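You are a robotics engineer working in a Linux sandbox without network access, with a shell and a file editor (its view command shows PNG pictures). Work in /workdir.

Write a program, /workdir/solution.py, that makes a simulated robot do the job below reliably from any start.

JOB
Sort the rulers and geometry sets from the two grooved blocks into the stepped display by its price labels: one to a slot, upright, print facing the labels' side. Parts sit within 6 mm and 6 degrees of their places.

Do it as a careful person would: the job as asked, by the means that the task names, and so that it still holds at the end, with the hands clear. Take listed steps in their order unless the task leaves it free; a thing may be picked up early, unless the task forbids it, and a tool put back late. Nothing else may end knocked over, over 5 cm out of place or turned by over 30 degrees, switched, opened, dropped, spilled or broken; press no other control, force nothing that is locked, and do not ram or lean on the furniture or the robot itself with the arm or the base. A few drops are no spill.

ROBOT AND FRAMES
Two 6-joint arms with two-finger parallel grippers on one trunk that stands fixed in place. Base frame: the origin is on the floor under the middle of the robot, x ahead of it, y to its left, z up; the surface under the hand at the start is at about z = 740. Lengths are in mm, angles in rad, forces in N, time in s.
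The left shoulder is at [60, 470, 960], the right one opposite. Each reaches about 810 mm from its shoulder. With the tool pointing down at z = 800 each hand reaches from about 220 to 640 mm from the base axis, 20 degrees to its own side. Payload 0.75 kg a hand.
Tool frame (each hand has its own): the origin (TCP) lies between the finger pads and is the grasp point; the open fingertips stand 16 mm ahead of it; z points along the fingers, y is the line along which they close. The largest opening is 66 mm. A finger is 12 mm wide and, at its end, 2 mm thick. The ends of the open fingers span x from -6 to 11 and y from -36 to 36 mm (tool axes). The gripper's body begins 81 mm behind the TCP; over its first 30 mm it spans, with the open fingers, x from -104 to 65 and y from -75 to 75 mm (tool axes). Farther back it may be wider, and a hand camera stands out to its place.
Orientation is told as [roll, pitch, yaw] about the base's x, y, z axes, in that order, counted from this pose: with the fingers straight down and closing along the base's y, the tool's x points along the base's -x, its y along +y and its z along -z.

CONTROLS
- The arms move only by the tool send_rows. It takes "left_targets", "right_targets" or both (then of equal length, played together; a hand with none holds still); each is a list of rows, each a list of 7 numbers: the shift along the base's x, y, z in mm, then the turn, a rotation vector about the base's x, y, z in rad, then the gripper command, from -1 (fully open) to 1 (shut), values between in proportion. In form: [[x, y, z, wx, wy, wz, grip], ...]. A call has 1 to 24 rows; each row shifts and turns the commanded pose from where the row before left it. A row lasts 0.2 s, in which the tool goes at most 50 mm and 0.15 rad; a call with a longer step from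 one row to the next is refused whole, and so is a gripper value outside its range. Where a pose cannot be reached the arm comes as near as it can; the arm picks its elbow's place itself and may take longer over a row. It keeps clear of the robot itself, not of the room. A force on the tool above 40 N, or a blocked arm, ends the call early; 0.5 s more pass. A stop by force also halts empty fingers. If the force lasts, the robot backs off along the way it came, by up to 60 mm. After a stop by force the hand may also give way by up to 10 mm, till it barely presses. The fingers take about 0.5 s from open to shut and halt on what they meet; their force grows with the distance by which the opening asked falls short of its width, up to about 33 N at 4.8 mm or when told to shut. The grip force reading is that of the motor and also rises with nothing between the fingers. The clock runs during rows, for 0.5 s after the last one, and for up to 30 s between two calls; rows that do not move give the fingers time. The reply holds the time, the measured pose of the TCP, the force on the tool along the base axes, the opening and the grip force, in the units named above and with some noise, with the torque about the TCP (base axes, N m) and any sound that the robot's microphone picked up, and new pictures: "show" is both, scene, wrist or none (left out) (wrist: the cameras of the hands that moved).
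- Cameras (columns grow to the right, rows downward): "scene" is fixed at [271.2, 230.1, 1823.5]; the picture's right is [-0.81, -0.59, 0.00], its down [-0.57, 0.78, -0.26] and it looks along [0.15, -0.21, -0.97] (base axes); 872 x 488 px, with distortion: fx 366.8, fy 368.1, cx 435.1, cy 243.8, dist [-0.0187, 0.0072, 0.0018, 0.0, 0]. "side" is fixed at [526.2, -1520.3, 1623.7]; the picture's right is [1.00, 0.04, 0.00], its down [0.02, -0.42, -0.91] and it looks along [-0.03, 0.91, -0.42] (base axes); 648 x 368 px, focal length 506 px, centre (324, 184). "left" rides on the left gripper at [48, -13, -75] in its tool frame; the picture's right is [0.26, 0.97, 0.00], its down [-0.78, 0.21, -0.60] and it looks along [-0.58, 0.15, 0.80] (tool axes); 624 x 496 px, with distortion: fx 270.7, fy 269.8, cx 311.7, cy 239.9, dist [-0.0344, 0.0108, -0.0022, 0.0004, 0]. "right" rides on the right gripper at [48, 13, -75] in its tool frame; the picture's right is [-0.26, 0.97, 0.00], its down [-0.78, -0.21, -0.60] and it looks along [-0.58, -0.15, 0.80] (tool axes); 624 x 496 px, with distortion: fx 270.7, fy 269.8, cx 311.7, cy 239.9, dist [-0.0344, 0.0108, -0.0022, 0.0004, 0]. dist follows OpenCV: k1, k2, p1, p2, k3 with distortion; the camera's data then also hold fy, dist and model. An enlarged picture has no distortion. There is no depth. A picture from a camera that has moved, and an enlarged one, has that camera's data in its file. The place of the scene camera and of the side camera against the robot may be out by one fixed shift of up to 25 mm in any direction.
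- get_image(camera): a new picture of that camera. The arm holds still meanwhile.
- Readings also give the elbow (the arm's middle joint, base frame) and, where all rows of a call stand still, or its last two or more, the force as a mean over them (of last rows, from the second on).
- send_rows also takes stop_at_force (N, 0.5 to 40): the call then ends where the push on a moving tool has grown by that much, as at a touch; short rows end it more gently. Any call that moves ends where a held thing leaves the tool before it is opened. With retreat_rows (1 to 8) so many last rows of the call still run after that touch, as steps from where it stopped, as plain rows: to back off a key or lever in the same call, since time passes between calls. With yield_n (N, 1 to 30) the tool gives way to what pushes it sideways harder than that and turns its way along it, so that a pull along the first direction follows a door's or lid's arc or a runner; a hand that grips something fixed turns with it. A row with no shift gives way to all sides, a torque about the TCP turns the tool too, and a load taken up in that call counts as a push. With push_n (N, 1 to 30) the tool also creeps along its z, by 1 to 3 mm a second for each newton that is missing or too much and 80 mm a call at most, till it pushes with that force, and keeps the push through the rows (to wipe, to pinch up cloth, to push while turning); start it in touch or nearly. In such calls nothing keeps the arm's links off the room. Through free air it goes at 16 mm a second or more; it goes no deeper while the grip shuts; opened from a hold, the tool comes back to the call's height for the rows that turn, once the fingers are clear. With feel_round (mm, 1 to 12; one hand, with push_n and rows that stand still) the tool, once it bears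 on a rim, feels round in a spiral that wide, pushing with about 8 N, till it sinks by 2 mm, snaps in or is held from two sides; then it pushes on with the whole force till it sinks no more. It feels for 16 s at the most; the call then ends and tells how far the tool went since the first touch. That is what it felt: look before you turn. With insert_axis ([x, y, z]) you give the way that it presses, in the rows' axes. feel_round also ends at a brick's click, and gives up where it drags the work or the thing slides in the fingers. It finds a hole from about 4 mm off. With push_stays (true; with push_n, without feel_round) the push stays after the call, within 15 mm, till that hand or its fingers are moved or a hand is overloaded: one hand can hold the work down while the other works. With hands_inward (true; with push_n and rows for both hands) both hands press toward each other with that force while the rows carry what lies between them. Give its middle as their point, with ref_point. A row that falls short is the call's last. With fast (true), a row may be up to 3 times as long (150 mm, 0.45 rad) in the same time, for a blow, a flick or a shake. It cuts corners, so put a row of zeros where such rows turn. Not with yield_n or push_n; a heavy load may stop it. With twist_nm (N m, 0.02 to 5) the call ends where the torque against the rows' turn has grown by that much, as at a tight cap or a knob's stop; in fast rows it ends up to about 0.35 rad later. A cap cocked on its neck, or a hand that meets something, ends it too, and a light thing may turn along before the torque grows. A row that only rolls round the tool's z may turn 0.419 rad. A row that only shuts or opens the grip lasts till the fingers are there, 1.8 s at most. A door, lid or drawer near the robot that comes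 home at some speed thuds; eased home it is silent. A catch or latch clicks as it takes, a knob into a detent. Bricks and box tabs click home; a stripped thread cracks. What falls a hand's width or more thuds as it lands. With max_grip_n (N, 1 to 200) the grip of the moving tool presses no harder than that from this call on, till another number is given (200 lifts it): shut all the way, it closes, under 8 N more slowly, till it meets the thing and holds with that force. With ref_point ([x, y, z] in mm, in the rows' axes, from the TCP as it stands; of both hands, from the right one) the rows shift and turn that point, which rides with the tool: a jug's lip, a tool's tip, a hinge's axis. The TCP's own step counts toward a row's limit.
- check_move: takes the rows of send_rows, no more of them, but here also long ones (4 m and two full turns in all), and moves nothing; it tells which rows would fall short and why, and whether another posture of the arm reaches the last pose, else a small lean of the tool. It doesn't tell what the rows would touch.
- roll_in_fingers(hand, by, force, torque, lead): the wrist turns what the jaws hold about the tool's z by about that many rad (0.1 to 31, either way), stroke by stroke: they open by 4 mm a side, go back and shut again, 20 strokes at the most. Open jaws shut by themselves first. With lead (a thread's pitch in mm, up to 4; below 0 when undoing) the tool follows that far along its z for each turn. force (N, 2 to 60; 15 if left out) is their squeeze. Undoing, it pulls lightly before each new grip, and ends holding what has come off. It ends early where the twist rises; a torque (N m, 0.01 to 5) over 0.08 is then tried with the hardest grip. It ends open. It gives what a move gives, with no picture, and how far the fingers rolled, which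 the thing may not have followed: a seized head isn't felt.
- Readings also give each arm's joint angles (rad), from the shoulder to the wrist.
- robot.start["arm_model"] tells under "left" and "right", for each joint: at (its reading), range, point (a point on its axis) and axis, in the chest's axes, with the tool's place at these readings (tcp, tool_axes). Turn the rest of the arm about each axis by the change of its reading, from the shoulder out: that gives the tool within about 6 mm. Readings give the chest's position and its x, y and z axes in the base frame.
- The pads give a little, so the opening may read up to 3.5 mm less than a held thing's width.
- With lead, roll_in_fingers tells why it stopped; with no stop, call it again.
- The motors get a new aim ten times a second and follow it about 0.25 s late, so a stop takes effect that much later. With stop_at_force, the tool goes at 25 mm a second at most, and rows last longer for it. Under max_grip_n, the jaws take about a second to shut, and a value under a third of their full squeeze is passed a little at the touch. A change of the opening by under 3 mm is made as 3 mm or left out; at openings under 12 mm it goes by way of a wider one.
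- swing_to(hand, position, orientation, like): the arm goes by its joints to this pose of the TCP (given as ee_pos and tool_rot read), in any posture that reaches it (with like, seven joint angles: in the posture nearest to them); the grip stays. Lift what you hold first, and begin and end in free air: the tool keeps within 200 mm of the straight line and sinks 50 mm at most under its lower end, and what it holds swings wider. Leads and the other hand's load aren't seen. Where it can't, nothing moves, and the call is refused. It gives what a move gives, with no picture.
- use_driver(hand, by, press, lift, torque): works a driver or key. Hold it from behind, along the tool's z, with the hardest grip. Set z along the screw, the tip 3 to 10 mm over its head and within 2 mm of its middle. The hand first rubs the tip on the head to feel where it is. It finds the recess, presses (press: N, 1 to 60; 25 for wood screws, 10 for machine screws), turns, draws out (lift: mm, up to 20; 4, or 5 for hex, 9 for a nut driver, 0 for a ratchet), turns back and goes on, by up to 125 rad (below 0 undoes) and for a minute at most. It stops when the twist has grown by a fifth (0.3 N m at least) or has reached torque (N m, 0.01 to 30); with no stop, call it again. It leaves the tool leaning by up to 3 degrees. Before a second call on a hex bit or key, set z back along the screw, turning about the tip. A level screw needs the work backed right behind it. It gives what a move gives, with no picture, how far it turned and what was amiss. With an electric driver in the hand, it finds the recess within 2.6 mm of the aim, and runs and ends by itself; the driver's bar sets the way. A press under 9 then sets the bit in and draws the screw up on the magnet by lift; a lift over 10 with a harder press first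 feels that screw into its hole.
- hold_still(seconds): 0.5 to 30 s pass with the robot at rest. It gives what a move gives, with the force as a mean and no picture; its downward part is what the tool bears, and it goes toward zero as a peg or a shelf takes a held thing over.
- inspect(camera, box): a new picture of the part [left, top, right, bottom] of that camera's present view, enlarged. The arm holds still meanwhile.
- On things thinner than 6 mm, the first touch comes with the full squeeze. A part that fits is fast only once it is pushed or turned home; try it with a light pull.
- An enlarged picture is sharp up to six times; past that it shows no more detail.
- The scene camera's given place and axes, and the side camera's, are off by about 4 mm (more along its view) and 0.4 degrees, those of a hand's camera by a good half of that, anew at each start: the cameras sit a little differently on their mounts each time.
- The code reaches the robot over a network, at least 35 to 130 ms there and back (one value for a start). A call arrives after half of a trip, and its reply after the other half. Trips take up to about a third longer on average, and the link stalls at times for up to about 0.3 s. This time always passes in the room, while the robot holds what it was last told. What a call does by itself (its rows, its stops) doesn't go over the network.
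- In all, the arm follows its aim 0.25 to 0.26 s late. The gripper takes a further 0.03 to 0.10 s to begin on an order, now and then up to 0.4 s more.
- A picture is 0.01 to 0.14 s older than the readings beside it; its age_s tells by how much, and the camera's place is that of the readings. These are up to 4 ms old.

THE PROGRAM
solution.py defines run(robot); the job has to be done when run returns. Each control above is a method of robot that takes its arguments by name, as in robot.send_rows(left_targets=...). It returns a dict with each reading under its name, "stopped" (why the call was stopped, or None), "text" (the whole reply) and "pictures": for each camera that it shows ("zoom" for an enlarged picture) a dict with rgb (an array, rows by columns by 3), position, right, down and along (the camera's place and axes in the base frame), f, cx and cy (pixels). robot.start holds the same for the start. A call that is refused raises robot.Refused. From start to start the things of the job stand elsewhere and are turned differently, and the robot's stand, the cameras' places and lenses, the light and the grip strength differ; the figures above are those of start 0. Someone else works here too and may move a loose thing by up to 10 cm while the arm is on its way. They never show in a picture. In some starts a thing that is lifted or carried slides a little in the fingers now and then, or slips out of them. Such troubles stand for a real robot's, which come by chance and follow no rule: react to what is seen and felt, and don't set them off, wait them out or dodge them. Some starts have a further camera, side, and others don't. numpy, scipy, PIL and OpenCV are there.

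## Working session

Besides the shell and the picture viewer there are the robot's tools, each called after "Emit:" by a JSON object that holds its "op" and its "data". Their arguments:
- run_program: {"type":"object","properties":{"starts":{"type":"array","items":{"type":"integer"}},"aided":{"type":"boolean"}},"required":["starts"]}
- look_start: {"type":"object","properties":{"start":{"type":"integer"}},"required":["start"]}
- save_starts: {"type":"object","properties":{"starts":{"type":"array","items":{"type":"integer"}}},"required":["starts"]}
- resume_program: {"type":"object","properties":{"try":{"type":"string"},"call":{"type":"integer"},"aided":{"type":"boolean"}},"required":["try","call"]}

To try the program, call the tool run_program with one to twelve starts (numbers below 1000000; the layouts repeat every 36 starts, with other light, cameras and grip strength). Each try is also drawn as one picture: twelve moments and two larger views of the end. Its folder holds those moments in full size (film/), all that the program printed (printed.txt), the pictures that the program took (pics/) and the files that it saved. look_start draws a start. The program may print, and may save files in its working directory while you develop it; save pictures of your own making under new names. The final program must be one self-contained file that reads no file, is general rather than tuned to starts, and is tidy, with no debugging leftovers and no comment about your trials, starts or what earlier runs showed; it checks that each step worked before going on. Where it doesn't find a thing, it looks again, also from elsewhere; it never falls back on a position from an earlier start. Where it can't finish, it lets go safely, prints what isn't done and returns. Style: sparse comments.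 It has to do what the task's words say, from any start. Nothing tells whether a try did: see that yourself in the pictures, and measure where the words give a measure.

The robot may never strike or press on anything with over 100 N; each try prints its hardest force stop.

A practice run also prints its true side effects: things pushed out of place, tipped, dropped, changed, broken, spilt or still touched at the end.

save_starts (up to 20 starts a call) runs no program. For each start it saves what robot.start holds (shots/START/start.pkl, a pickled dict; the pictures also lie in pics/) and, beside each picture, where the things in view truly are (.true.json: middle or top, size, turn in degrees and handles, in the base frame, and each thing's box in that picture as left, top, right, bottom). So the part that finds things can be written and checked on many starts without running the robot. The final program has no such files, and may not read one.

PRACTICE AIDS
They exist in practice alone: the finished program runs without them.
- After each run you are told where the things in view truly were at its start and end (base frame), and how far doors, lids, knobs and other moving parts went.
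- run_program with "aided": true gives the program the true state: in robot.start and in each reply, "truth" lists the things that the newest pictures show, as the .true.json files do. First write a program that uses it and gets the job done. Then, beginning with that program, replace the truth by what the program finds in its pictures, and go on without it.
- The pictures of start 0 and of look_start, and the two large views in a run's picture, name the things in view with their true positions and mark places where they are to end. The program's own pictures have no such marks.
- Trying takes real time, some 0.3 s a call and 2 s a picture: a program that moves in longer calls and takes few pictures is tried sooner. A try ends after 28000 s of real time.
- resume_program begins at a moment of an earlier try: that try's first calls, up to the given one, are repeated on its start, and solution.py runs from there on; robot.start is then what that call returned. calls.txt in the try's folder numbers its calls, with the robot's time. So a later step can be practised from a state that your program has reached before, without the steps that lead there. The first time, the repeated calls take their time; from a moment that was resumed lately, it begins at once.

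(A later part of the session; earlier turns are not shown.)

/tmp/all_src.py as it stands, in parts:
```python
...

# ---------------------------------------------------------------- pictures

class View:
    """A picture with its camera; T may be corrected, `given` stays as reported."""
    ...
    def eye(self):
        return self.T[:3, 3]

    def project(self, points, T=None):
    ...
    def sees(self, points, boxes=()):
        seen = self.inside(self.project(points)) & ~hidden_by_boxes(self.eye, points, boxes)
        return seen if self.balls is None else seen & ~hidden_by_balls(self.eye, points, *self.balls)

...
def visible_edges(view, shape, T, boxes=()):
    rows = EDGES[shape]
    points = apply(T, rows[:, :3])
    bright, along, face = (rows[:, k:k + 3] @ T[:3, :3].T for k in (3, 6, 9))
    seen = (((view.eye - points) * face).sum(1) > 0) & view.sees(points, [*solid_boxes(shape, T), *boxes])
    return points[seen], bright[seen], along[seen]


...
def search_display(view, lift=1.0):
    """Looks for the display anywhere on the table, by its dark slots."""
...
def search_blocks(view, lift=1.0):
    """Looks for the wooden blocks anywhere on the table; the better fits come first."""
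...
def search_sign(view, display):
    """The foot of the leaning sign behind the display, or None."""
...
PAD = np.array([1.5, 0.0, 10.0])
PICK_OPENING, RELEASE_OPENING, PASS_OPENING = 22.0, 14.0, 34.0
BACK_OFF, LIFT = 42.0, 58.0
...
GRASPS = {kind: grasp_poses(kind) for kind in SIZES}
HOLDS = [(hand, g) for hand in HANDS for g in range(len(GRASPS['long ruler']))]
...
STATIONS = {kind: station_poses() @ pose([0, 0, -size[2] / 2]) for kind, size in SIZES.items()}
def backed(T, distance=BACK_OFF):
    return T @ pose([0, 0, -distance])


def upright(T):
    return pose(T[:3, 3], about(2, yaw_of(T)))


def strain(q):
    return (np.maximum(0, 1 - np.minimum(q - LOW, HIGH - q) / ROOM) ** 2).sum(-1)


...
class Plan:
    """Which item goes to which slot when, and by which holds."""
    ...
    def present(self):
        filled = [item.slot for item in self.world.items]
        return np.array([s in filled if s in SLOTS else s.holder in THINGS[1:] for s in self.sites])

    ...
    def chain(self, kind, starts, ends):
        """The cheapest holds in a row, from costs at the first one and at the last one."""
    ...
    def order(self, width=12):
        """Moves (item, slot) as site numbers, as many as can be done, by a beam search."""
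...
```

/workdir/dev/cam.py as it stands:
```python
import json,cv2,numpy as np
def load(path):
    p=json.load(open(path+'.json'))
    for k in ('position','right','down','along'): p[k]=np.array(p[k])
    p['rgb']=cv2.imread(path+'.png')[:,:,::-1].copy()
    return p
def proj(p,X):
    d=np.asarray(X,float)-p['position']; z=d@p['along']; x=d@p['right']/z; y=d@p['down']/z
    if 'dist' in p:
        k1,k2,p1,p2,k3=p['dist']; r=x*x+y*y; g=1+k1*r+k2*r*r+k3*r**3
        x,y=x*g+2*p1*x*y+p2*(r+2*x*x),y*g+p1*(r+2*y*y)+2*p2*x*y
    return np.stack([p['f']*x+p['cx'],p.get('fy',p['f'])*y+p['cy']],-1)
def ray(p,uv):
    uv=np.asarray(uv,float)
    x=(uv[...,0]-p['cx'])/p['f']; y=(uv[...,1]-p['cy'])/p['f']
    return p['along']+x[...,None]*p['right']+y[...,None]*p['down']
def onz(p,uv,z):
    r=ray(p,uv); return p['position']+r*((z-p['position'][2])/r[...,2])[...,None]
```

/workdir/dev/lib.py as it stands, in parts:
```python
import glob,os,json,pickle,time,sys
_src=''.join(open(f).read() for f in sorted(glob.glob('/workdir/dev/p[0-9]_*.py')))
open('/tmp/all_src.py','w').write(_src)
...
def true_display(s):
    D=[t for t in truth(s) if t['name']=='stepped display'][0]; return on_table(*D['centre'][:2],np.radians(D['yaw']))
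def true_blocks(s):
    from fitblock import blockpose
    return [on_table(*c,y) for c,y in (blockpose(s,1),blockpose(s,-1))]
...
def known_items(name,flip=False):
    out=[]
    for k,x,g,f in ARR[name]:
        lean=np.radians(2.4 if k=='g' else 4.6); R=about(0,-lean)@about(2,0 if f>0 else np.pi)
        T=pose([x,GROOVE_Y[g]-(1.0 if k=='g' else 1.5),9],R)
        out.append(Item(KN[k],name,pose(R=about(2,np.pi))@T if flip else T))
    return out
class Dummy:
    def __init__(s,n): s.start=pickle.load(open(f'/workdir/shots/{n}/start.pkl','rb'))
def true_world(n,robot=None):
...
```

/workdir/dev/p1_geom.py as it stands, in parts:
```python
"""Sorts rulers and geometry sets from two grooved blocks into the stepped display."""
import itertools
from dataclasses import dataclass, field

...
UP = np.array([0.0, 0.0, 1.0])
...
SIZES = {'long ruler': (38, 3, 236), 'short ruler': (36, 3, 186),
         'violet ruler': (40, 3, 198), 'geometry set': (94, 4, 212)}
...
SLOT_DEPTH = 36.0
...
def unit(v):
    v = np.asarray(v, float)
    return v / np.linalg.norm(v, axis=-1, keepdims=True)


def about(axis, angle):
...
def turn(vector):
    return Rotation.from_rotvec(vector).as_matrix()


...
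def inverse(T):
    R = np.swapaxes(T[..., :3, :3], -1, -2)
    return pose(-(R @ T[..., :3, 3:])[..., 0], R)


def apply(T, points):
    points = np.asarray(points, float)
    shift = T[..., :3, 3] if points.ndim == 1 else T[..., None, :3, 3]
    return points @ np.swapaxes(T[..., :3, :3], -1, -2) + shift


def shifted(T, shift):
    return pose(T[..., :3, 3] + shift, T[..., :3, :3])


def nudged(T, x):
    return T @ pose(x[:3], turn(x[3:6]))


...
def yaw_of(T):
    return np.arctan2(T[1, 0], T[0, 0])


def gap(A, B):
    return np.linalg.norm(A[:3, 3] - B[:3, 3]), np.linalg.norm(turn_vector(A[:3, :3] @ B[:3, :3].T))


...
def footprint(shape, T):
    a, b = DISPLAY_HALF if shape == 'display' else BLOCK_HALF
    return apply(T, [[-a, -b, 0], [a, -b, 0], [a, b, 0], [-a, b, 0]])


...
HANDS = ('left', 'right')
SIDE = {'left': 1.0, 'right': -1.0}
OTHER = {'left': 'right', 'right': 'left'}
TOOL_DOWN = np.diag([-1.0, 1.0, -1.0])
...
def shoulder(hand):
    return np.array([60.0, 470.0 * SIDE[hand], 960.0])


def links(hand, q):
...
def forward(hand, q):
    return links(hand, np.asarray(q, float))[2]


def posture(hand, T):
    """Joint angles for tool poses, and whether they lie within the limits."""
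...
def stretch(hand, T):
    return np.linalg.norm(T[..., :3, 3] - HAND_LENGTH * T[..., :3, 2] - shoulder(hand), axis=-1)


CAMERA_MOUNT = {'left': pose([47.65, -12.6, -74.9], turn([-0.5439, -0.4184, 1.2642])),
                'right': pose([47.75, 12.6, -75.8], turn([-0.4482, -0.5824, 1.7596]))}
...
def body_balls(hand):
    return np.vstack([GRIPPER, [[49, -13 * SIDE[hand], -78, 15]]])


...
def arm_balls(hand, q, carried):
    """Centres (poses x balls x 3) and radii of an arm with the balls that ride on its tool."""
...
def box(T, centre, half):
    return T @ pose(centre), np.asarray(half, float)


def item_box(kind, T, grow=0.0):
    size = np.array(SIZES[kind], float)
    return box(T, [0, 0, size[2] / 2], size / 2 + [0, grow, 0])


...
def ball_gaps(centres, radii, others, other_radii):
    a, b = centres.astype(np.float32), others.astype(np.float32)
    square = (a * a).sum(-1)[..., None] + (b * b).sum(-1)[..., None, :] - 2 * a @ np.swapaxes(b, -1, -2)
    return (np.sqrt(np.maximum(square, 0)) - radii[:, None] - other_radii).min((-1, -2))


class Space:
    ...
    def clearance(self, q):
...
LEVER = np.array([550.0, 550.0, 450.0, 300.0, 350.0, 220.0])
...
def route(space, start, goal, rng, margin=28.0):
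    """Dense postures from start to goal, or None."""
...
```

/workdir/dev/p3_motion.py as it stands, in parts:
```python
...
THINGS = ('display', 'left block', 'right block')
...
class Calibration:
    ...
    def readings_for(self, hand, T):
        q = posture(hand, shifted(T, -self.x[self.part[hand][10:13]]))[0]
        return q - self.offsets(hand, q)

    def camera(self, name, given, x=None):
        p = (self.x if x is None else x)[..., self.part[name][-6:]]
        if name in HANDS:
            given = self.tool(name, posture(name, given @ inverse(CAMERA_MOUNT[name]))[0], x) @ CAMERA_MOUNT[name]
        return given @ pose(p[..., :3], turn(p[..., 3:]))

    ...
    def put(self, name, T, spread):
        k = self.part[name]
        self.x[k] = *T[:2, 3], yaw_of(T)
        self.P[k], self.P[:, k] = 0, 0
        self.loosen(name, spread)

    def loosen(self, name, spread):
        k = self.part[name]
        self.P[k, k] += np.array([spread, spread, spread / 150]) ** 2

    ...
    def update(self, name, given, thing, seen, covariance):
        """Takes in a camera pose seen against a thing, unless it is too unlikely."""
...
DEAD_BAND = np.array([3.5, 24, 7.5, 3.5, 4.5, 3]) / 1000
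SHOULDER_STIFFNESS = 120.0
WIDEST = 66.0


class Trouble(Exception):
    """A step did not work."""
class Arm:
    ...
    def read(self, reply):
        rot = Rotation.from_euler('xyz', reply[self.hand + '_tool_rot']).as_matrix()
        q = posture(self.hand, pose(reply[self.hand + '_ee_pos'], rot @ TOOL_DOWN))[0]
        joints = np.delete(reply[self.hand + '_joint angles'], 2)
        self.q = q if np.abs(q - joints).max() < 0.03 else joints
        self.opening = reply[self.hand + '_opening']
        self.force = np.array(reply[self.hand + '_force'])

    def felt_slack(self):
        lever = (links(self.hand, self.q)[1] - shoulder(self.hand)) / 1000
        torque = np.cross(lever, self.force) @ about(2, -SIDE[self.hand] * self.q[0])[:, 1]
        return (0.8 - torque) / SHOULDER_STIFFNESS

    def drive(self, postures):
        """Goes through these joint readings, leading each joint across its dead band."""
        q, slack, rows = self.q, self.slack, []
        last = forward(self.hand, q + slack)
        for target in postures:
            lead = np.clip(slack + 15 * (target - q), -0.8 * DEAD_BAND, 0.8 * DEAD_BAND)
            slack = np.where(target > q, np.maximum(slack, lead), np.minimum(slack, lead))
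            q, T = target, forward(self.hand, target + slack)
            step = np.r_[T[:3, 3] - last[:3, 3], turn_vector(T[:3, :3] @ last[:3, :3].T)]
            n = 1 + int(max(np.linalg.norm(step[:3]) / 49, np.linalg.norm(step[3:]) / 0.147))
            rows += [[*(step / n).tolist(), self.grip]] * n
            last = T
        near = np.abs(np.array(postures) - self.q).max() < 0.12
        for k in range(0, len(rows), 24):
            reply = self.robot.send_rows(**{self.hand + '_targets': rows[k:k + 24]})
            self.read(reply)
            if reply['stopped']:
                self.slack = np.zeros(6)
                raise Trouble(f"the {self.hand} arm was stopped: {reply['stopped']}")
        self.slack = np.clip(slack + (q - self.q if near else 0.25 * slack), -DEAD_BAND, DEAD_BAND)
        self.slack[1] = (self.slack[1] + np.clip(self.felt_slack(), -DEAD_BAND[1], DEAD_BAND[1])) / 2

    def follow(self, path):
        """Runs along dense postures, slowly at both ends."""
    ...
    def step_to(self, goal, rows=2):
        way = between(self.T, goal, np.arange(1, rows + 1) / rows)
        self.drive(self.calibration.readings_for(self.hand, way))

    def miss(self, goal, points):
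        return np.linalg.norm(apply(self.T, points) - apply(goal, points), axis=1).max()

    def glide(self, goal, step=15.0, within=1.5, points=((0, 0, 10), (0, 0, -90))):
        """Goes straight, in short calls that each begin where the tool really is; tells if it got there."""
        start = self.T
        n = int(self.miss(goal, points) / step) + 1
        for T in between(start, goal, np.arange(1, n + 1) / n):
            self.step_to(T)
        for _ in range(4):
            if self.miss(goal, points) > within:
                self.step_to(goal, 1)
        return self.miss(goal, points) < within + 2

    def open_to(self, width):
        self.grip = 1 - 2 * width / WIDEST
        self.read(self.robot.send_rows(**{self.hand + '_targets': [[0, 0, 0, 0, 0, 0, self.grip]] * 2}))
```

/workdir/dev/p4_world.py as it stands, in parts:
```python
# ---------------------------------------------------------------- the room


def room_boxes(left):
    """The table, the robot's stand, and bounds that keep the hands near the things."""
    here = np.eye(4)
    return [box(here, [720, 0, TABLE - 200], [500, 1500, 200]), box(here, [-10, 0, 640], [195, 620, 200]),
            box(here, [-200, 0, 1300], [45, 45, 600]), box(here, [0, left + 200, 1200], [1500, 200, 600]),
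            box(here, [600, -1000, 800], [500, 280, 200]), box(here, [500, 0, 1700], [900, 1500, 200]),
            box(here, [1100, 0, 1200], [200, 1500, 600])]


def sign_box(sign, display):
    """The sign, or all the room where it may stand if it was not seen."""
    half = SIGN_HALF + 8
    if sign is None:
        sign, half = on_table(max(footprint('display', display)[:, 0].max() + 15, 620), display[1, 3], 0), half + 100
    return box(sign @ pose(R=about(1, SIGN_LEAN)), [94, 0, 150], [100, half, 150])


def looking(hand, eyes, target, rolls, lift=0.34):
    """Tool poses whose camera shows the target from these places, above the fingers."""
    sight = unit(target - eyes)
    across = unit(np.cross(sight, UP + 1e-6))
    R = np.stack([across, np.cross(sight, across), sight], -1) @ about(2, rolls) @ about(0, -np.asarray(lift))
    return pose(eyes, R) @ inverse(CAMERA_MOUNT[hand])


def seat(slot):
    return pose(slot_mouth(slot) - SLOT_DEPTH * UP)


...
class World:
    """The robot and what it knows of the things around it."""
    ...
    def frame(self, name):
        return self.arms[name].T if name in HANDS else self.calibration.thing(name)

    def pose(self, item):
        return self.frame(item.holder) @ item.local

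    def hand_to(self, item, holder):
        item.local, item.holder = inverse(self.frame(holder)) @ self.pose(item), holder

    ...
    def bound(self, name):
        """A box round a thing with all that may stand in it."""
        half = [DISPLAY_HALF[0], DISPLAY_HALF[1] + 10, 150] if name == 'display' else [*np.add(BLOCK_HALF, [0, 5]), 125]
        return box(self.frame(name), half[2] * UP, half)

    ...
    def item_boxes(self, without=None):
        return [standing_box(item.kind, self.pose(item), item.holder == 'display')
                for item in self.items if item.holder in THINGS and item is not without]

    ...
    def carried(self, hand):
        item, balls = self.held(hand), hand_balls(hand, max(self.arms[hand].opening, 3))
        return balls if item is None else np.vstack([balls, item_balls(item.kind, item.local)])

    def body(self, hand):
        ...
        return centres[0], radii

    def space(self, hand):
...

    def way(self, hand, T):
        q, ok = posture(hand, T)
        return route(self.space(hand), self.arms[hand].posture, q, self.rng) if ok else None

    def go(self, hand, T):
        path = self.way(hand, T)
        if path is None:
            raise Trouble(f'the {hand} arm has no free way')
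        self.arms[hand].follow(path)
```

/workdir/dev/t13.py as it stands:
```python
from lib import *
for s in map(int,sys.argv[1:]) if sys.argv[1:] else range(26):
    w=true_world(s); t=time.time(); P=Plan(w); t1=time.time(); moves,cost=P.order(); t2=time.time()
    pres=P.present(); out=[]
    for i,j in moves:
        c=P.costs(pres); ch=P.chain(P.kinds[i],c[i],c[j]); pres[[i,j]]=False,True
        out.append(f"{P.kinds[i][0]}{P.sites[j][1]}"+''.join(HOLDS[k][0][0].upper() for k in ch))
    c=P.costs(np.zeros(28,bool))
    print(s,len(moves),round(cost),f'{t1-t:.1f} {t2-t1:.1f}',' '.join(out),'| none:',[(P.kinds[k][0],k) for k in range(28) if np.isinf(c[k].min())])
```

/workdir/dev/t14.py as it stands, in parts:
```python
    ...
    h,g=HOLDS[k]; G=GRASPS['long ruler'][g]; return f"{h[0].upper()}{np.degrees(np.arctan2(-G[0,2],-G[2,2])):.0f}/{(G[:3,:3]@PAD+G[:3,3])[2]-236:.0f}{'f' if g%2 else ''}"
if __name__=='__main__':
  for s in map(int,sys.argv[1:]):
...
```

```bash
cd /workdir/dev; sed -i 's/^import itertools$/import copy\nimport itertools/; s/from dataclasses import dataclass, field/from dataclasses import dataclass/' p1_geom.py
python - <<'E'
s=open('p4_world.py').read()
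a=s.index("    def way(self")
s=s[:a]+'''    def way(self, hand, T):
        q, ok = posture(hand, T)
        return route(self.space(hand), self.arms[hand].posture, q, self.rng) if ok else None

    def park(self, hand):
        if not self.try_go(hand, PARKED[hand]):
            raise Trouble(f'the {hand} arm has no free way back')

    def try_go(self, hand, T):
        if self.arms[hand].miss(T, TOOL_POINTS) < 6:
            return True
        path = self.way(hand, T)
        if path is not None:
            self.arms[hand].follow(path)
        return path is not None

    def go(self, hand, T, then=()):
        """Moves a hand to T; the other one makes room if it is in the way, now or of the poses that follow."""
        q = posture(hand, np.array([T, *then]))[0]
        crowded = ball_gaps(*arm_balls(hand, q, self.carried(hand)), *self.body(OTHER[hand])).min() < 30
        if not crowded and self.try_go(hand, T):
            return
        self.park(OTHER[hand])
        if not self.try_go(hand, T):
            raise Trouble(f'the {hand} arm has no free way')


'''
s=s.replace("def room_boxes","PARKED = {hand: pose([120, 230 * s, 1100], about(2, -0.9 * s) @ TOOL_DOWN) for hand, s in SIDE.items()}\n\n\ndef room_boxes")
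s=s.replace("# ---------------------------------------------------------------- the room\n\n\n","# ---------------------------------------------------------------- the room\n\n")
open('p4_world.py','w').write(s)
s=open('p3_motion.py').read()
s=s.replace("points=((0, 0, 10), (0, 0, -90))","points=TOOL_POINTS").replace("WIDEST = 66.0\n","WIDEST = 66.0\nTOOL_POINTS = ((0, 0, 10), (0, 0, -90), (40, 0, 10))\n")
s=s.replace('''        self.slack = np.clip(slack + (q''','''        log('drive', self.hand, len(rows), forward(self.hand, self.q)[:3, 3] - forward(self.hand, q)[:3, 3], ((self.q - q) * 1e3).round(), round(slack[1] * 1e3), round(self.felt_slack() * 1e3))
        self.slack = np.clip(slack + (q''')
open('p3_motion.py','w').write(s)
E
cat > p6_look.py <<'E'
# ---------------------------------------------------------------- looking


def shape_of(thing):
    return thing.split()[-1]


def corners(T, half):
    return apply(T, np.array(list(itertools.product((-1, 1), repeat=3))) * half)


class Eyes:
    """Takes pictures and keeps the world's things and the calibration up to date with them."""

    def __init__(self, world):
        self.world, self.robot, self.calibration = world, world.robot, world.calibration
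        self.lenses = {name: View(world.robot.start['pictures'][name]) for name in ('scene', *HANDS)}

    def imagined(self, camera, T=None):
        """The view of a camera without a picture; of a hand's camera also with the tool at T."""
        world, view = self.world, copy.copy(self.lenses[camera])
        bodies = {hand: world.body(hand) for hand in HANDS}
        if camera in HANDS:
            q = world.arms[camera].q if T is None else self.calibration.readings_for(camera, T)
            view.given = forward(camera, q) @ CAMERA_MOUNT[camera]
            if T is not None:
                centres, radii = arm_balls(camera, posture(camera, T)[0], world.carried(camera))
                bodies[camera] = centres[0], radii
        view.T = self.calibration.camera(camera, view.given)
        view.balls = tuple(np.concatenate(part) for part in zip(*bodies.values()))
        return view

    def photograph(self, camera, points=None):
        """A picture, enlarged on these points where that pays."""
        whole = self.imagined(camera)
        low, high = np.zeros(2), whole.size
        if points is not None:
            pixels = whole.project(points)
            size = whole.size * np.clip(((np.ptp(pixels, axis=0) + 12) / whole.size).max(), 1 / 5, 1)
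            low = np.clip((pixels.min(0) + pixels.max(0) - size) / 2, 0, whole.size - size)
            high = low + size
        if high[0] - low[0] > 0.85 * whole.size[0]:
            picture = self.robot.get_image(camera=camera)['pictures'][camera]
        else:
            picture = self.robot.inspect(camera=camera, box=[int(v) for v in (*low, *high)])['pictures']['zoom']
        view = View(picture, whole.balls)
        view.camera, view.T = camera, self.calibration.camera(camera, view.given)
        return view

    def match(self, view, thing):
        """Finds a thing in a view near where it is expected, and learns from that."""
        view.T = self.calibration.camera(view.camera, view.given)
        doubt, T = self.calibration.doubt(view.camera, view.given, thing), self.world.frame(thing)
        covariance = locate_camera(view, shape_of(thing), T, np.clip(3 * doubt, 6, 50), self.world.item_boxes())
        seen = inverse(T) @ view.T
        matched = covariance is not None and self.calibration.update(view.camera, view.given, thing, seen, covariance)
        view.T = self.world.frame(thing) @ seen if matched else self.calibration.camera(view.camera, view.given)
        log('match', view.camera, thing, matched, round(doubt, 1), getattr(view, 'share', None), round(getattr(self.calibration, 'surprise', 0)))
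        return matched

    def observe(self, camera, thing, whole=False):
        T = self.world.frame(thing)
        margin = min(3 * self.calibration.doubt(camera, self.imagined(camera).given, thing), 60)
        T, half = self.world.bound(thing) if whole else box(T, 45 * UP, np.r_[np.abs(footprint(shape_of(thing), np.eye(4))[0, :2]), 45])
        view = self.photograph(camera, corners(T, half + margin))
        return view if self.match(view, thing) else None

    def viewpoints(self, hand, target, distances, elevations, count=1500):
        """Free tool poses from which the hand's camera shows the target, and how far the arm is from them."""
        rng = self.world.rng
        around, up = rng.uniform(0, 2 * np.pi, count), rng.uniform(*elevations, count)
        ways = np.c_[np.cos(up) * np.cos(around), np.cos(up) * np.sin(around), np.sin(up)]
        T = looking(hand, target + ways * rng.uniform(*distances, (count, 1)), target,
                    rng.normal(size=count) * 1.2, rng.uniform(0.15, 0.45, count))
        q, ok = posture(hand, T)
        ok &= strain(q) < 0.6
        ok[ok] = self.world.space(hand).clearance(q[ok]) > 38
        return T[ok], np.linalg.norm((q[ok] - self.world.arms[hand].posture) * LEVER, axis=1)

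    def edge_count(self, view, thing):
        return len(visible_edges(view, shape_of(thing), self.world.frame(thing), self.world.item_boxes())[0])

    def go_to_best(self, hand, poses, scores):
        return any(self.world.try_go(hand, poses[k]) for k in np.argsort(-np.array(scores))[:4])

    def map_table(self):
        world = self.world
        for hand, arm in world.arms.items():
            if arm.T[2, 3] < 1095:
                rise = shifted(arm.T, np.linspace(0, 1105 - arm.T[2, 3], 12)[:, None] * UP)
                arm.follow(posture(hand, rise)[0])
        for hand in HANDS:
            world.park(hand)
        view = self.photograph('scene')
        display, blocks = search_display(view, 15.0), search_blocks(view, 15.0)
        if display is None or len(blocks) < 2:
            raise Trouble('the display and the two blocks were not found')
        for thing, T in zip(THINGS, [display] + sorted(blocks[:2], key=lambda T: -T[1, 3])):
            self.calibration.put(thing, T, 20)
        for thing in THINGS:
            self.observe('scene', thing)
        world.sign = sign_box(search_sign(view, display), display)
        world.left_wall = max(600, world.frame('left block')[1, 3] + 235)

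    def calibrate(self, hand):
        """Looks at the display from postures in which the arm is least well known."""
        for k in range(8):
            poses, travel = self.viewpoints(hand, self.world.frame('display')[:3, 3] + 75 * UP, (230, 460), (0.45, 1.45))
            views = [self.imagined(hand, T) for T in poses[:60]]
            doubt = np.array([self.calibration.doubt(hand, v.given, 'display') for v in views])
            counts = np.array([self.edge_count(v, 'display') for v in views])
            log('calibrate', hand, len(poses), doubt.max().round(1))
            if doubt.max() < 1.6:
                return
            score = np.log(np.minimum(doubt, 10)) + np.minimum(counts, 300) / 150 - travel[:60] / 1500
            if self.go_to_best(hand, poses, score):
                self.observe(hand, 'display')

    def block_views(self, hand, thing, count):
        views, taken = [], []
        target = self.world.frame(thing)[:3, 3] + 120 * UP
        for k in range(count):
            poses, travel = self.viewpoints(hand, target, (250, 420), (0.0, 1.1), 3000)
            sights = unit((poses @ CAMERA_MOUNT[hand])[:, :3, 3] - target)
            apart = np.min([np.ones(len(poses))] + [np.linalg.norm(sights - s, axis=1) for s in taken], 0)
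            frontal = np.abs(sights @ self.world.frame(thing)[:3, 1])
            if self.go_to_best(hand, poses, 2 * apart + 1.5 * frontal - travel / 2500):
                views.append(self.observe(hand, thing, whole=True))
                taken.append(unit(self.imagined(hand).eye - target))
        return views


E
cat > p7_job.py <<'E'
# ---------------------------------------------------------------- the job

HOVER = 24.0


class Job:
    def __init__(self, robot):
        self.world = World(robot)
        self.eyes = Eyes(self.world)
        self.plan = None

    def grip(self, arm, item):
        arm.open_to(0)
        log('grip', arm.hand, arm.opening)
        if not 0.8 < arm.opening < 5:
            raise Trouble(f'the {item.kind} is not between the fingers')
        self.world.hand_to(item, arm.hand)
        # The pads centre the item and square it up.
        pad = apply(inverse(item.local), PAD) * [1, 0, 1]
        normal = item.local[:3, 1] * np.sign(item.local[1, 1])
        R = turn(np.cross(normal, [0, 1, 0])) @ item.local[:3, :3]
        item.local = pose(PAD - R @ pad, R)

    def pick(self, item, hold):
        world, (hand, g), block = self.world, HOLDS[hold], item.holder
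        arm, standing = world.arms[hand], world.pose(item)
        at = standing @ GRASPS[item.kind][g]
        arm.open_to(PICK_OPENING)
        world.go(hand, backed(at), [at])
        arm.glide(backed(at, 30))
        if self.eyes.edge_count(self.eyes.imagined(hand), block) > 70:
            self.eyes.observe(hand, block)
            standing = world.pose(item)
            at = standing @ GRASPS[item.kind][g]
        log('arrived', arm.glide(at, 11))
        self.grip(arm, item)
        straight = upright(standing) @ inverse(item.local)
        arm.glide(shifted(straight, 8 * UP), 8, 3)
        arm.glide(shifted(straight, LIFT * UP), 13, 3)
        self.world.calibration.loosen(block, 0.7)

    def hand_over(self, item, old, new):
        world, (giving, a), (taking, b) = self.world, HOLDS[old], HOLDS[new]
        giver, taker, G = world.arms[giving], world.arms[taking], GRASPS[item.kind]
        stations, costs = STATIONS[item.kind], self.plan.stations[item.kind][[old, new]].sum(0)
        qs = [posture(hand, stations @ G[g])[0] for hand, g in (HOLDS[old], HOLDS[new])]
        costs = costs + sum(np.linalg.norm((q - arm.posture) * LEVER, axis=1) for q, arm in zip(qs, (giver, taker))) / 3000
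        costs += 0.3 * (1 - stations[:, 2, 2])
        for k in np.argsort(costs)[:np.isfinite(costs).sum()]:
            bodies = [arm_balls(hand, q[k], body_balls(hand)) for hand, q in zip((giving, taking), qs)]
            if ball_gaps(*bodies[0], bodies[1][0][0], bodies[1][1])[0] > 20:
                break
        else:
            raise Trouble('there is no place to pass the item on')
        log('station', gname(old), gname(new), stations[k][:3, 3], stations[k][:3, 2])
        world.go(giving, stations[k] @ inverse(item.local))
        taker.open_to(PASS_OPENING)
        at = world.pose(item) @ G[b]
        if not world.try_go(taking, backed(at, BACK_OFF + 15)):
            raise Trouble(f'the {taking} arm has no free way')
        self.eyes.photograph(taking, corners(*item_box(item.kind, world.pose(item), 10)))
        at = world.pose(item) @ G[b]
        taker.glide(backed(at, 40))
        log('arrived', taker.glide(at, 14, 1.0))
        self.grip(taker, item)
        giver.open_to(PASS_OPENING)
        giver.glide(backed(giver.T, BACK_OFF + 15), 20, 6)

    def watch(self, hand, item, T, taken):
        world, eyes = self.world, self.eyes
        width, _, height = SIZES[item.kind]
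        points = apply(T, [[x * width / 2, 0, z * height] for x in (-1, 0, 1) for z in np.arange(0, 0.7, 0.1)])
        was = world.arms[item.holder].q
        world.arms[item.holder].q = world.calibration.readings_for(item.holder, T @ inverse(item.local))
        poses, travel = eyes.viewpoints(hand, points.mean(0), (170, 420), (0.0, 0.9), 4000)
        scores = []
        for pose_, far in zip(poses[:80], travel):
            view = eyes.imagined(hand, pose_)
            view.balls = tuple(b[b_keep] for b, b_keep in zip(view.balls, [view.balls[1] > 2.6] * 2))
            sight = unit(view.eye - points.mean(0))
            scores.append(3 * view.sees(points, world.item_boxes()).mean() + 2 * min(abs(sight @ T[:3, 1]), 0.8)
                          + min([1] + [np.linalg.norm(sight - s) for s in taken]) * 2 - far / 3000
                          + min(eyes.edge_count(view, 'display'), 150) / 150)
        world.arms[item.holder].q = was
        log('watch', len(poses), np.round(np.sort(scores)[-1:], 1))
        if eyes.go_to_best(hand, poses, scores):
            taken.append(unit(eyes.imagined(hand).eye - points.mean(0)))
            return True

    def place(self, item, slot):
        world, hand = self.world, item.holder
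        arm, width = world.arms[hand], SIZES[item.kind][0]

        def tool_at(height):
            return shifted(world.frame('display') @ seat(slot), (SLOT_DEPTH + height) * UP) @ inverse(item.local)

        taken = []
        self.watch(OTHER[hand], item, tool_at(HOVER) @ item.local, taken)
        self.eyes.observe(OTHER[hand], 'display')
        world.go(hand, tool_at(HOVER))
        feet = apply(item.local, [[-width / 2, 0, 0], [width / 2, 0, 0]])
        arm.glide(tool_at(HOVER - 8), 8, 2, feet)
        for k in range(2):
            if k == 0 or self.watch(OTHER[hand], item, tool_at(HOVER - 8) @ item.local, taken):
                self.eyes.observe(OTHER[hand], 'display')
                self.eyes.photograph(OTHER[hand], corners(*item_box(item.kind, world.pose(item), 10)))
                log('hover', item.kind, slot, (inverse(world.frame('display') @ seat(slot)) @ world.pose(item))[:3, 3])
        stuck = 0
        for _ in range(30):
            foot = (inverse(world.frame('display') @ seat(slot)) @ world.pose(item))[:3, 3]
            height = foot[2] - SLOT_DEPTH
            log('foot', foot)
            if foot[2] < 1.5 or stuck > 2:
                break
            step = min(7 if height < -8 else 4, foot[2])
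            if 0 < height < 7 and np.hypot(*foot[:2]) > 1.0:
                step = 1.5
            arm.step_to(tool_at(height - step))
            after = (inverse(world.frame('display') @ seat(slot)) @ world.pose(item))[2, 3]
            stuck = stuck + 1 if step > 2 and foot[2] - after < 0.3 * step else 0
        self.eyes.photograph(OTHER[hand], corners(*item_box(item.kind, world.pose(item), 10)))
        if foot[2] > 12:
            raise Trouble(f'the {item.kind} does not go into its slot')
        arm.open_to(RELEASE_OPENING)
        item.holder, item.local, item.slot = 'display', seat(slot), slot
        arm.glide(backed(arm.T), 14, 4)
        world.calibration.loosen('display', 0.7)
        self.eyes.observe(OTHER[hand], 'display', whole=True)

    def run(self, limit=14):
        world, eyes = self.world, self.eyes
        eyes.map_table()
        for hand in HANDS:
            eyes.calibrate(hand)
            eyes.block_views(hand, hand + ' block', 5)
            world.park(hand)
        for name in THINGS[1:]:
            world.items += known_items(name, np.sin(yaw_of(world.frame(name))) > 0)
        world.unexplored = []
        plan = self.plan = Plan(world)
        for i, j in plan.order()[0][:limit]:
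            item, slot, costs = plan.sites[i], plan.sites[j], plan.costs(plan.present())
            holds = plan.chain(item.kind, costs[i], costs[j])
            log('MOVE', item.kind, i, slot, [gname(h) for h in holds])
            self.pick(item, holds[0])
            for old, new in zip(holds, holds[1:]):
                self.hand_over(item, old, new)
            self.place(item, slot)
E
cat >> lib.py <<'E'
def gname(k):
    h,g=HOLDS[k]; G=GRASPS['long ruler'][g]; return f"{h[0].upper()}{np.degrees(np.arctan2(-G[0,2],-G[2,2])):.0f}/{(G[:3,:3]@PAD+G[:3,3])[2]-236:.0f}{'f' if g%2 else ''}"
LOG={'f':None,'rec':None}
def log(*a):
    if LOG['f'] is None: return
    r=LOG['rec']
    with np.printoptions(precision=1): print(r.n if r else '',*a,file=LOG['f'],flush=True)
def begin(robot):
    from rec import Rec
    r=Rec(robot); LOG.update(f=open('log.txt','w'),rec=r); return r
E
cat > /workdir/solution.py <<'E'
import sys,traceback; sys.path.insert(0,'/workdir/dev')
from lib import *
def run(robot):
    job=Job(begin(robot))
    try: job.run(LIMIT)
    except Exception as e: log(traceback.format_exc()); print(repr(e))
LIMIT=4
E
cat > mock.py <<'E'
# kinematic stand-in with joint offsets and dead bands; vision is replaced by the truth plus noise
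import lib
from lib import *
class Mock:
    class Refused(Exception): pass
    def __init__(s,n):
        s.n=n; s.start=pickle.load(open(f'/workdir/shots/{n}/start.pkl','rb')); s.t=0; s.rng=np.random.default_rng(n); s.pics=0; s.calls=0
        s.q={h:np.delete(s.start[h+'_joint angles'],2) for h in HANDS}; s.cmd={h:forward(h,s.q[h]) for h in HANDS}
        s.off={h:s.rng.normal(size=6)*[.015,.004,.004,.035,.02,.035] for h in HANDS}; s.open={h:66. for h in HANDS}
        s.things=dict(zip(THINGS,[true_display(n)]+true_blocks(n))); s.cam_err=pose(s.rng.normal(size=3)*8,turn(s.rng.normal(size=3)*.005))
    def reply(s):
        r=dict(s.start,time_s=s.t,pictures={},stopped=None)
        for h in HANDS:
            T=forward(h,s.q[h]); r[h+'_ee_pos']=list(T[:3,3]); r[h+'_tool_rot']=list(Rotation.from_matrix(T[:3,:3]@TOOL_DOWN).as_euler('xyz'))
            r[h+'_joint angles']=list(np.insert(s.q[h],2,0)); r[h+'_opening']=s.open[h]
            tau=.8-120*(posture(h,s.cmd[h])[0]-s.q[h])[1]+s.rng.normal()*.3
            d=np.cross(about(2,-SIDE[h]*s.q[h][0])[:,1],(links(h,s.q[h])[1]-shoulder(h))/1000); r[h+'_force']=list(tau*d/(d@d))
        return r
    def send_rows(s,**kw):
        s.calls+=1
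        for h in HANDS:
            assert len(kw.get(h+'_targets',[]))<=24
            for r in kw.get(h+'_targets',[]):
                assert np.linalg.norm(r[:3])<=50 and np.linalg.norm(r[3:6])<=.15 and abs(r[6])<=1
                s.cmd[h]=pose(s.cmd[h][:3,3]+r[:3],turn(r[3:6])@s.cmd[h][:3,:3]); s.t+=.2
                qc=posture(h,s.cmd[h])[0]
                if stretch(h,s.cmd[h])>605.8: s.cmd[h]=forward(h,qc)
                s.q[h]=np.clip(s.q[h],qc-DEAD_BAND*1.05,qc+DEAD_BAND*1.05); s.open[h]=max(1.7,33*(1-r[6]))
        s.t+=.65; return s.reply()
    def get_image(s,camera):
        s.pics+=1; s.t+=1.6; p=dict(s.start['pictures'][camera])
        if camera in HANDS:
            T=forward(camera,s.q[camera])@CAMERA_MOUNT[camera]; p.update(position=T[:3,3],right=T[:3,0],down=T[:3,1],along=T[:3,2])
        return dict(pictures={camera:p})
    def inspect(s,camera,box): return dict(pictures={'zoom':s.get_image(camera)['pictures'][camera]})
    def true_camera(s,view):
        return forward(view.camera,s.q[view.camera]+s.off[view.camera])@CAMERA_MOUNT[view.camera] if view.camera in HANDS else view.given@s.cam_err
def patch(m):
    def locate_camera(view,shape,T,reach=30,boxes=()):
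        if len(visible_edges(view,shape,T,boxes)[0])<40: return None
        true=min((X for k,X in m.things.items() if shape in k),key=lambda X:gap(X,T)[0])
        if shape=='block' and gap(true,T)[1]>2: true=true@pose(R=about(2,np.pi))
        view.T=nudged(T@inverse(true)@m.true_camera(view),m.rng.normal(size=6)*[.2,.2,.2,5e-4,5e-4,5e-4]); return np.diag([.1]*3+[3e-4]*3)**2
    lib.locate_camera=locate_camera
    lib.search_display=lambda v,lift=1: shifted(m.things['display'],[5,3,0]); lib.search_blocks=lambda v,lift=1:[m.things[k] for k in THINGS[1:]]
if __name__=='__main__':
    import traceback; os.makedirs('/tmp/mk',exist_ok=True); os.chdir('/tmp/mk')
    for n in sys.argv[1:]:
        m=Mock(int(n)); patch(m); t=time.time(); job=Job(begin(m))
        try: job.run()
        except Trouble as e: print(n,'TROUBLE',e,[f.name for f in traceback.extract_tb(e.__traceback__)])
        print(n,'placed',sum(i.slot is not None for i in job.world.items),'sim',round(m.t),'calls',m.calls,'pics',m.pics,'cpu',round(time.time()-t),flush=True); os.system(f'cp log.txt log{n}.txt')
E
python mock.py 10; grep -v drive /tmp/mk/log.txt | head -70
```

```text
10 placed 14 sim 1300 calls 643 pics 138 cpu 38
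6 match scene display True 27.6 None 1
7 match scene left block True 23.7 None 0
8 match scene right block True 22.9 None 0
8 calibrate left 271 35.3
10 match left display True 31.0 None 1
10 calibrate left 249 16.4
13 match left display True 13.4 None 0
13 calibrate left 260 4.2
15 match left display True 4.2 None 0
15 calibrate left 280 1.9
17 match left display True 1.9 None 0
17 calibrate left 290 1.6
19 match left display True 0.9 None 0
19 calibrate left 265 1.4
22 match left left block True 1.9 None 0
24 match left left block True 1.5 None 1
26 match left left block True 1.0 None 1
28 match left left block True 0.8 None 1
30 match left left block True 0.8 None 1
31 calibrate right 165 33.6
33 match right display True 27.7 None 1
33 calibrate right 157 13.5
35 match right display True 10.2 None 0
35 calibrate right 131 7.5
37 match right display True 6.9 None 1
37 calibrate right 155 2.6
39 match right display True 2.4 None 1
39 calibrate right 184 1.7
41 match right display True 1.5 None 1
41 calibrate right 174 1.8
43 match right display True 1.8 None 1
43 calibrate right 166 1.4
45 match right right block True 1.6 None 1
49 match right right block True 1.4 None 1
51 match right right block True 1.2 None 1
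53 match right right block True 0.7 None 0
55 match right right block True 0.8 None 0
56 MOVE long ruler 9 (0, 0) ['R90/-18']
63 arrived True
64 grip right 1.7
71 watch 243 [7.5]
73 match left display True 0.8 None 0
78 match left display True 0.6 None 0
79 hover long ruler (0, 0) [-0.  0. 52.]
79 watch 243 [6.6]
81 match left display True 0.7 None 0
82 hover long ruler (0, 0) [-0.  0. 52.]
82 foot [-0.  0. 52.]
83 foot [-0.  0. 48.]
84 foot [-0.  0. 44.]
85 foot [-0.  0. 40.]
86 foot [-0.  0. 36.]
87 foot [-0.  0. 32.]
88 foot [-0.  0. 28.]
89 foot [-0.  0. 21.]
90 foot [-0.  0. 14.]
91 foot [-0.  0.  7.]
92 foot [-0.  0. -0.]
99 match left display True 0.9 None 1
99 MOVE short ruler 4 (1, 2) ['L-30/-18']
104 match left left block True 0.6 None 0
107 arrived True
108 grip left 1.7
115 watch 464 [7.2]
118 match right display True 0.9 None 0
122 match right display True 0.7 None 1
123 hover short ruler (1, 2) [-0.1 -0.2 51.3]
123 watch 393 [6.2]
125 match right display True 0.7 None 1
126 hover short ruler (1, 2) [-0.  -0.2 51.3]
```

```bash
cd /workdir; sed -i 's/LIMIT=4/LIMIT=5/' solution.py
```

```text
(no output)
```

Emit:
{"op": "run_program", "data": {"starts": [10,13], "aided": true}}

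```text
start 10: the program ran to its end; ended at 454 s after 330 calls; force stops 1, the hardest at 40 N; side effects: sort long is still touched; picture: runs/013_start10/film.png
truly, at the start (base frame, mm): stepped display middle [493.0, 64.0, 788.0], turned -97.0 degrees; long ruler middle [515.0, -265.0, 867.0], turned -111.0 degrees; short ruler middle [462.0, -252.0, 842.0], turned -111.0 degrees; long ruler middle [424.0, -355.0, 867.0], turned -111.0 degrees; short ruler middle [327.0, -312.0, 842.0], turned 69.0 degrees; violet ruler middle [360.0, -228.0, 848.0], turned -111.0 degrees; geometry set middle [476.0, -353.0, 855.0], turned -111.0 degrees; long ruler middle [462.0, 369.0, 867.0], turned -88.0 degrees; short ruler middle [409.0, 337.0, 842.0], turned -88.0 degrees; violet ruler middle [458.0, 449.0, 848.0], turned -88.0 degrees; geometry set middle [400.0, -260.0, 855.0], turned 69.0 degrees; long ruler middle [408.0, 442.0, 867.0], turned 92.0 degrees; short ruler middle [302.0, 433.0, 842.0], turned -88.0 degrees; violet ruler middle [306.0, 338.0, 848.0], turned 92.0 degrees; geometry set middle [354.0, 355.0, 855.0], turned -88.0 degrees; grooved block middle [375.0, 386.0, 762.0], turned -88.0 degrees
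truly, at the end (base frame, mm): stepped display middle [493.0, 64.0, 788.0], turned -97.0 degrees; long ruler middle [515.0, -265.0, 867.0], turned -111.0 degrees; short ruler middle [462.0, -252.0, 842.0], turned -111.0 degrees; long ruler middle [424.0, -355.0, 867.0], turned -111.0 degrees; short ruler middle [563.0, 120.0, 886.0], turned -97.0 degrees; violet ruler middle [360.0, -228.0, 848.0], turned -111.0 degrees; geometry set middle [476.0, -353.0, 855.0], turned -111.0 degrees; long ruler middle [446.0, 210.0, 866.0], turned -96.0 degrees; short ruler middle [438.0, 135.0, 841.0], turned -97.0 degrees; violet ruler middle [458.0, 449.0, 848.0], turned -88.0 degrees; geometry set middle [400.0, -260.0, 855.0], turned 69.0 degrees; long ruler middle [490.0, 204.0, 925.0], turned -96.0 degrees; short ruler middle [521.0, 125.0, 871.0], turned -97.0 degrees; violet ruler middle [306.0, 338.0, 848.0], turned 92.0 degrees; geometry set middle [354.0, 355.0, 855.0], turned -88.0 degrees; grooved block middle [375.0, 386.0, 762.0], turned -88.0 degrees
Trouble('the left arm was stopped: stopped in row 2 (left hand): the force on the tool passed its limit at 40 N (the readings are from after the stop); the commanded pose is now the measured one')

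start 13: the program ran to its end; ended at 321 s after 187 calls; force stops 0; side effects: sort violet is still touched; picture: runs/013_start13/film.png
truly, at the start (base frame, mm): stepped display middle [457.0, 52.0, 788.0], turned 8.0 degrees; long ruler middle [553.0, -227.0, 867.0], turned -116.0 degrees; short ruler middle [501.0, -209.0, 842.0], turned -116.0 degrees; long ruler middle [454.0, -309.0, 867.0], turned -116.0 degrees; short ruler middle [361.0, -257.0, 842.0], turned 64.0 degrees; violet ruler middle [402.0, -177.0, 848.0], turned -116.0 degrees; geometry set middle [506.0, -311.0, 855.0], turned -116.0 degrees; long ruler middle [499.0, 422.0, 867.0], turned -118.0 degrees; short ruler middle [438.0, 421.0, 842.0], turned -118.0 degrees; violet ruler middle [535.0, 494.0, 848.0], turned -118.0 degrees; geometry set middle [439.0, -212.0, 855.0], turned 64.0 degrees; long ruler middle [488.0, 513.0, 867.0], turned 62.0 degrees; short ruler middle [392.0, 557.0, 842.0], turned -118.0 degrees; violet ruler middle [348.0, 473.0, 848.0], turned 62.0 degrees; geometry set middle [399.0, 463.0, 855.0], turned -118.0 degrees; grooved block middle [448.0, -244.0, 762.0], turned -116.0 degrees
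truly, at the end (base frame, mm): stepped display middle [457.0, 52.0, 788.0], turned 8.0 degrees; long ruler middle [553.0, -227.0, 867.0], turned -116.0 degrees; short ruler middle [501.0, -209.0, 842.0], turned -116.0 degrees; long ruler middle [454.0, -309.0, 867.0], turned -116.0 degrees; short ruler middle [361.0, -257.0, 842.0], turned 64.0 degrees; violet ruler middle [401.0, -176.0, 848.0], turned -117.0 degrees; geometry set middle [569.0, 90.0, 884.0], turned 8.0 degrees; long ruler middle [499.0, 422.0, 867.0], turned -118.0 degrees; short ruler middle [438.0, 421.0, 842.0], turned -118.0 degrees; violet ruler middle [535.0, 494.0, 848.0], turned -118.0 degrees; geometry set middle [574.0, 48.0, 869.0], turned 8.0 degrees; long ruler middle [488.0, 513.0, 867.0], turned 62.0 degrees; short ruler middle [392.0, 557.0, 842.0], turned -118.0 degrees; violet ruler middle [348.0, 473.0, 848.0], turned 62.0 degrees; geometry set middle [399.0, 463.0, 855.0], turned -118.0 degrees; grooved block middle [448.0, -244.0, 762.0], turned -116.0 degrees
Trouble('the violet ruler is not between the fingers')
```

```bash
cd /workdir/runs; grep -v drive 013_start10/log.txt | grep -v "^[0-9]* foot" | cut -c1-130 | head -120; tail -40 013_start10/log.txt | grep -v "^ " | cut -c1-150
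```

```text
6 match scene display True 27.6 (1.0, 392) 0
7 match scene left block True 24.2 (0.7941176470588235, 189) 0
8 match scene right block True 23.1 (0.694560669456067, 166) 0
8 calibrate left 284 35.2
10 match left display True 30.7 (0.9970238095238095, 335) 6
10 calibrate left 251 17.8
12 match left display True 9.4 (0.9947368421052631, 378) 3
12 calibrate left 264 6.9
15 match left display True 6.8 (1.0, 389) 3
15 calibrate left 280 2.8
17 match left display True 2.9 (1.0, 392) 1
17 calibrate left 280 1.9
19 match left display True 1.9 (0.9948320413436692, 385) 2
19 calibrate left 291 1.3
21 match left left block True 2.8 (0.538860103626943, 104) 2
23 match left left block True 1.5 (0.5587044534412956, 138) 1
25 match left left block True 1.1 (0.5, 113) 4
27 match left left block True 0.6 (0.6238938053097345, 141) 1
29 match left left block True 1.0 (0.7322175732217573, 175) 3
30 calibrate right 150 37.1
32 match right display True 25.4 (0.9794344473007712, 381) 6
32 calibrate right 165 15.7
34 match right display True 14.9 (0.9922480620155039, 384) 2
34 calibrate right 157 8.8
36 match right display True 7.1 (1.0, 386) 0
36 calibrate right 157 3.6
39 match right display True 3.0 (0.9669421487603306, 351) 3
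39 calibrate right 165 1.8
41 match right display True 1.6 (0.9942363112391931, 345) 1
41 calibrate right 167 1.3
44 match right right block True 2.7 (0.5441860465116279, 117) 1
47 match right right block True 2.0 (0.4553191489361702, 107) 2
49 match right right block True 1.4 (0.6697674418604651, 144) 3
52 match right right block True 1.5 (0.8016877637130801, 190) 2
54 match right right block True 0.9 (0.5952380952380952, 150) 0
55 MOVE long ruler 0 (0, 0) ['L-30/-18']
65 arrived True
66 grip left 1.7
74 watch 411 [7.3]
76 match right display True 0.8 (0.9842271293375394, 312) 2
79 match right display True 0.6 (0.987220447284345, 309) 1
80 hover long ruler (0, 0) [-0.5  0.1 53.1]
80 watch 375 [6.6]
83 match right display True 0.7 (0.9511111111111111, 214) 1
84 hover long ruler (0, 0) [-0.5  0.1 53.1]
99 match right display True 0.9 (0.9660194174757282, 199) 0
99 MOVE short ruler 1 (1, 0) ['L-0/-18f']
108 match left left block True 1.0 (0.9230769230769231, 108) 2
113 arrived True
114 grip left 1.7
121 watch 386 [7.3]
124 match right display True 0.8 (1.0, 356) 1
130 match right display True 0.6 (0.9943502824858758, 352) 0
131 hover short ruler (1, 0) [ 0.3  1.3 52.3]
131 watch 382 [6.6]
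134 match right display True 0.5 (0.9626168224299065, 206) 2
135 hover short ruler (1, 0) [ 0.2  1.3 52.3]
151 match right display True 0.8 (0.9458128078817734, 192) 0
151 MOVE short ruler 4 (1, 2) ['L-30/-18']
159 match left left block True 1.1 (0.9391891891891891, 139) 3
162 arrived True
163 grip left 1.7
170 watch 387 [7.3]
172 match right display True 0.7 (0.9471153846153846, 197) 1
179 match right display True 0.5 (0.941747572815534, 194) 1
180 hover short ruler (1, 2) [ 1.1  1.4 55.3]
180 watch 396 [6.6]
184 match right display True 0.7 (0.9872881355932204, 233) 1
185 hover short ruler (1, 2) [ 1.2  1.4 55.3]
200 match right display True 0.8 (0.9907834101382489, 215) 0
200 MOVE short ruler 10 (1, 3) ['R-0/-18', 'L-90/-55']
207 match right right block True 0.5 (0.9196428571428571, 103) 1
212 arrived True
213 grip right 1.7
220 station R-0/-18 L-90/-55 [ 376.1    7.4 1103.6] [-0.2 -0.9  0.4]
236 arrived False
237 grip left 1.7
241 watch 395 [7.]
244 match right display True 0.7 (0.9958333333333333, 239) 0
249 match right display True 0.5 (0.9878048780487805, 243) 0
250 hover short ruler (1, 3) [-0.5  0.3 53.7]
250 watch 361 [5.9]
253 match right display True 0.5 (0.9595959595959596, 190) 1
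254 hover short ruler (1, 3) [-0.7  0.4 53.7]
273 match right display True 0.8 (0.9880952380952381, 166) 0
273 MOVE long ruler 3 (0, 1) ['L-30/-18']
285 arrived True
286 grip left 1.7
294 watch 303 [6.9]
296 match right display True 0.6 (0.916083916083916, 131) 0
305 match right display True 0.5 (0.8857142857142857, 124) 0
306 hover long ruler (0, 1) [-0.2  1.1 53.1]
306 watch 287 [5.6]
308 match right display True 0.5 (0.9461077844311377, 158) 1
309 hover long ruler (0, 1) [-0.2  1.2 53.1]
330 Traceback (most recent call last):
  File "solution.py", line 5, in run
    try: job.run(LIMIT)
         ~~~~~~~^^^^^^^
  File "/tmp/all_src.py", line 1479, in run
    self.place(item, slot)
    ~~~~~~~~~~^^^^^^^^^^^^
  File "/tmp/all_src.py", line 1449, in place
    arm.step_to(tool_at(height - step))
    ~~~~~~~~~~~^^^^^^^^^^^^^^^^^^^^^^^^
  File "/tmp/all_src.py", line 858, in step_to
    ~~~~~~~~~~^^^^^^^^^^^^^^^^^^^^^^^^^^^^^^^^^^^^^^^^^^^^^^^
    raise Trouble(f"the {self.hand} arm was stopped: {reply['stopped']}")
lib.Trouble: the left arm was stopped: stopped in row 2 (left hand): the force on the tool passed its limit at 40 N (the readings 

318 foot [ 0.9  0.6 36.5]
319 drive left 2 [-0.1 -0.2  1.6] [-1. -3.  1.  3. -2.  1.] 24 48
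319 foot [ 1.   0.5 36.5]
320 drive left 2 [-0.3 -0.4  1.5] [ 1. -4.  1. -1. -3.  1.] 24 47
320 foot [ 0.3  0.8 36.4]
321 drive left 2 [1.  0.2 3.8] [-1. -4. -6.  0.  0. -1.] 24 61
321 foot [ 0.1  3.3 36.2]
322 drive left 2 [1.1 0.3 1.4] [-1. -3.  0.  1. -5. -3.] 24 57
322 foot [-0.   2.9 36.1]
323 drive left 2 [-0.2 -0.2  1.9] [ 1. -3. -2. -1.  1.  0.] 24 58
323 foot [ 0.1  0.8 36.5]
324 drive left 2 [-0.3  0.7  4. ] [-2. -6. -2.  3.  3. -1.] 24 84
324 foot [ 0.1  0.9 36.5]
325 drive left 2 [1.  0.  3.6] [-2. -6.  0.  5. -6. -1.] 24 95
325 foot [ 1.5  3.4 36.1]
326 drive left 2 [ 0.4 -0.2  1.8] [-1. -6.  6.  4. -9. -1.] 24 89
326 foot [ 1.3  2.3 36.4]
327 drive left 2 [-0.9 -0.6  1.3] [ 3. -3. -2. -4.  2.  4.] 24 87
327 foot [-0.2 -0.5 36.3]
328 drive left 2 [-0.5 -0.6  3.9] [  3.  -0. -14.  -4.  12.   8.] 24 108
328 foot [-0.3 -0.2 36.1]
329 drive left 2 [ 2.6 -0.3  4. ] [ -4.   1. -11.   7.  -1.  -2.] 24 117
329 foot [ 2.1  4.9 36.1]
330 Traceback (most recent call last):
lib.Trouble: the left arm was stopped: stopped in row 2 (left hand): the force on the tool passed its limit at 40 N (the readings are from after the s
```

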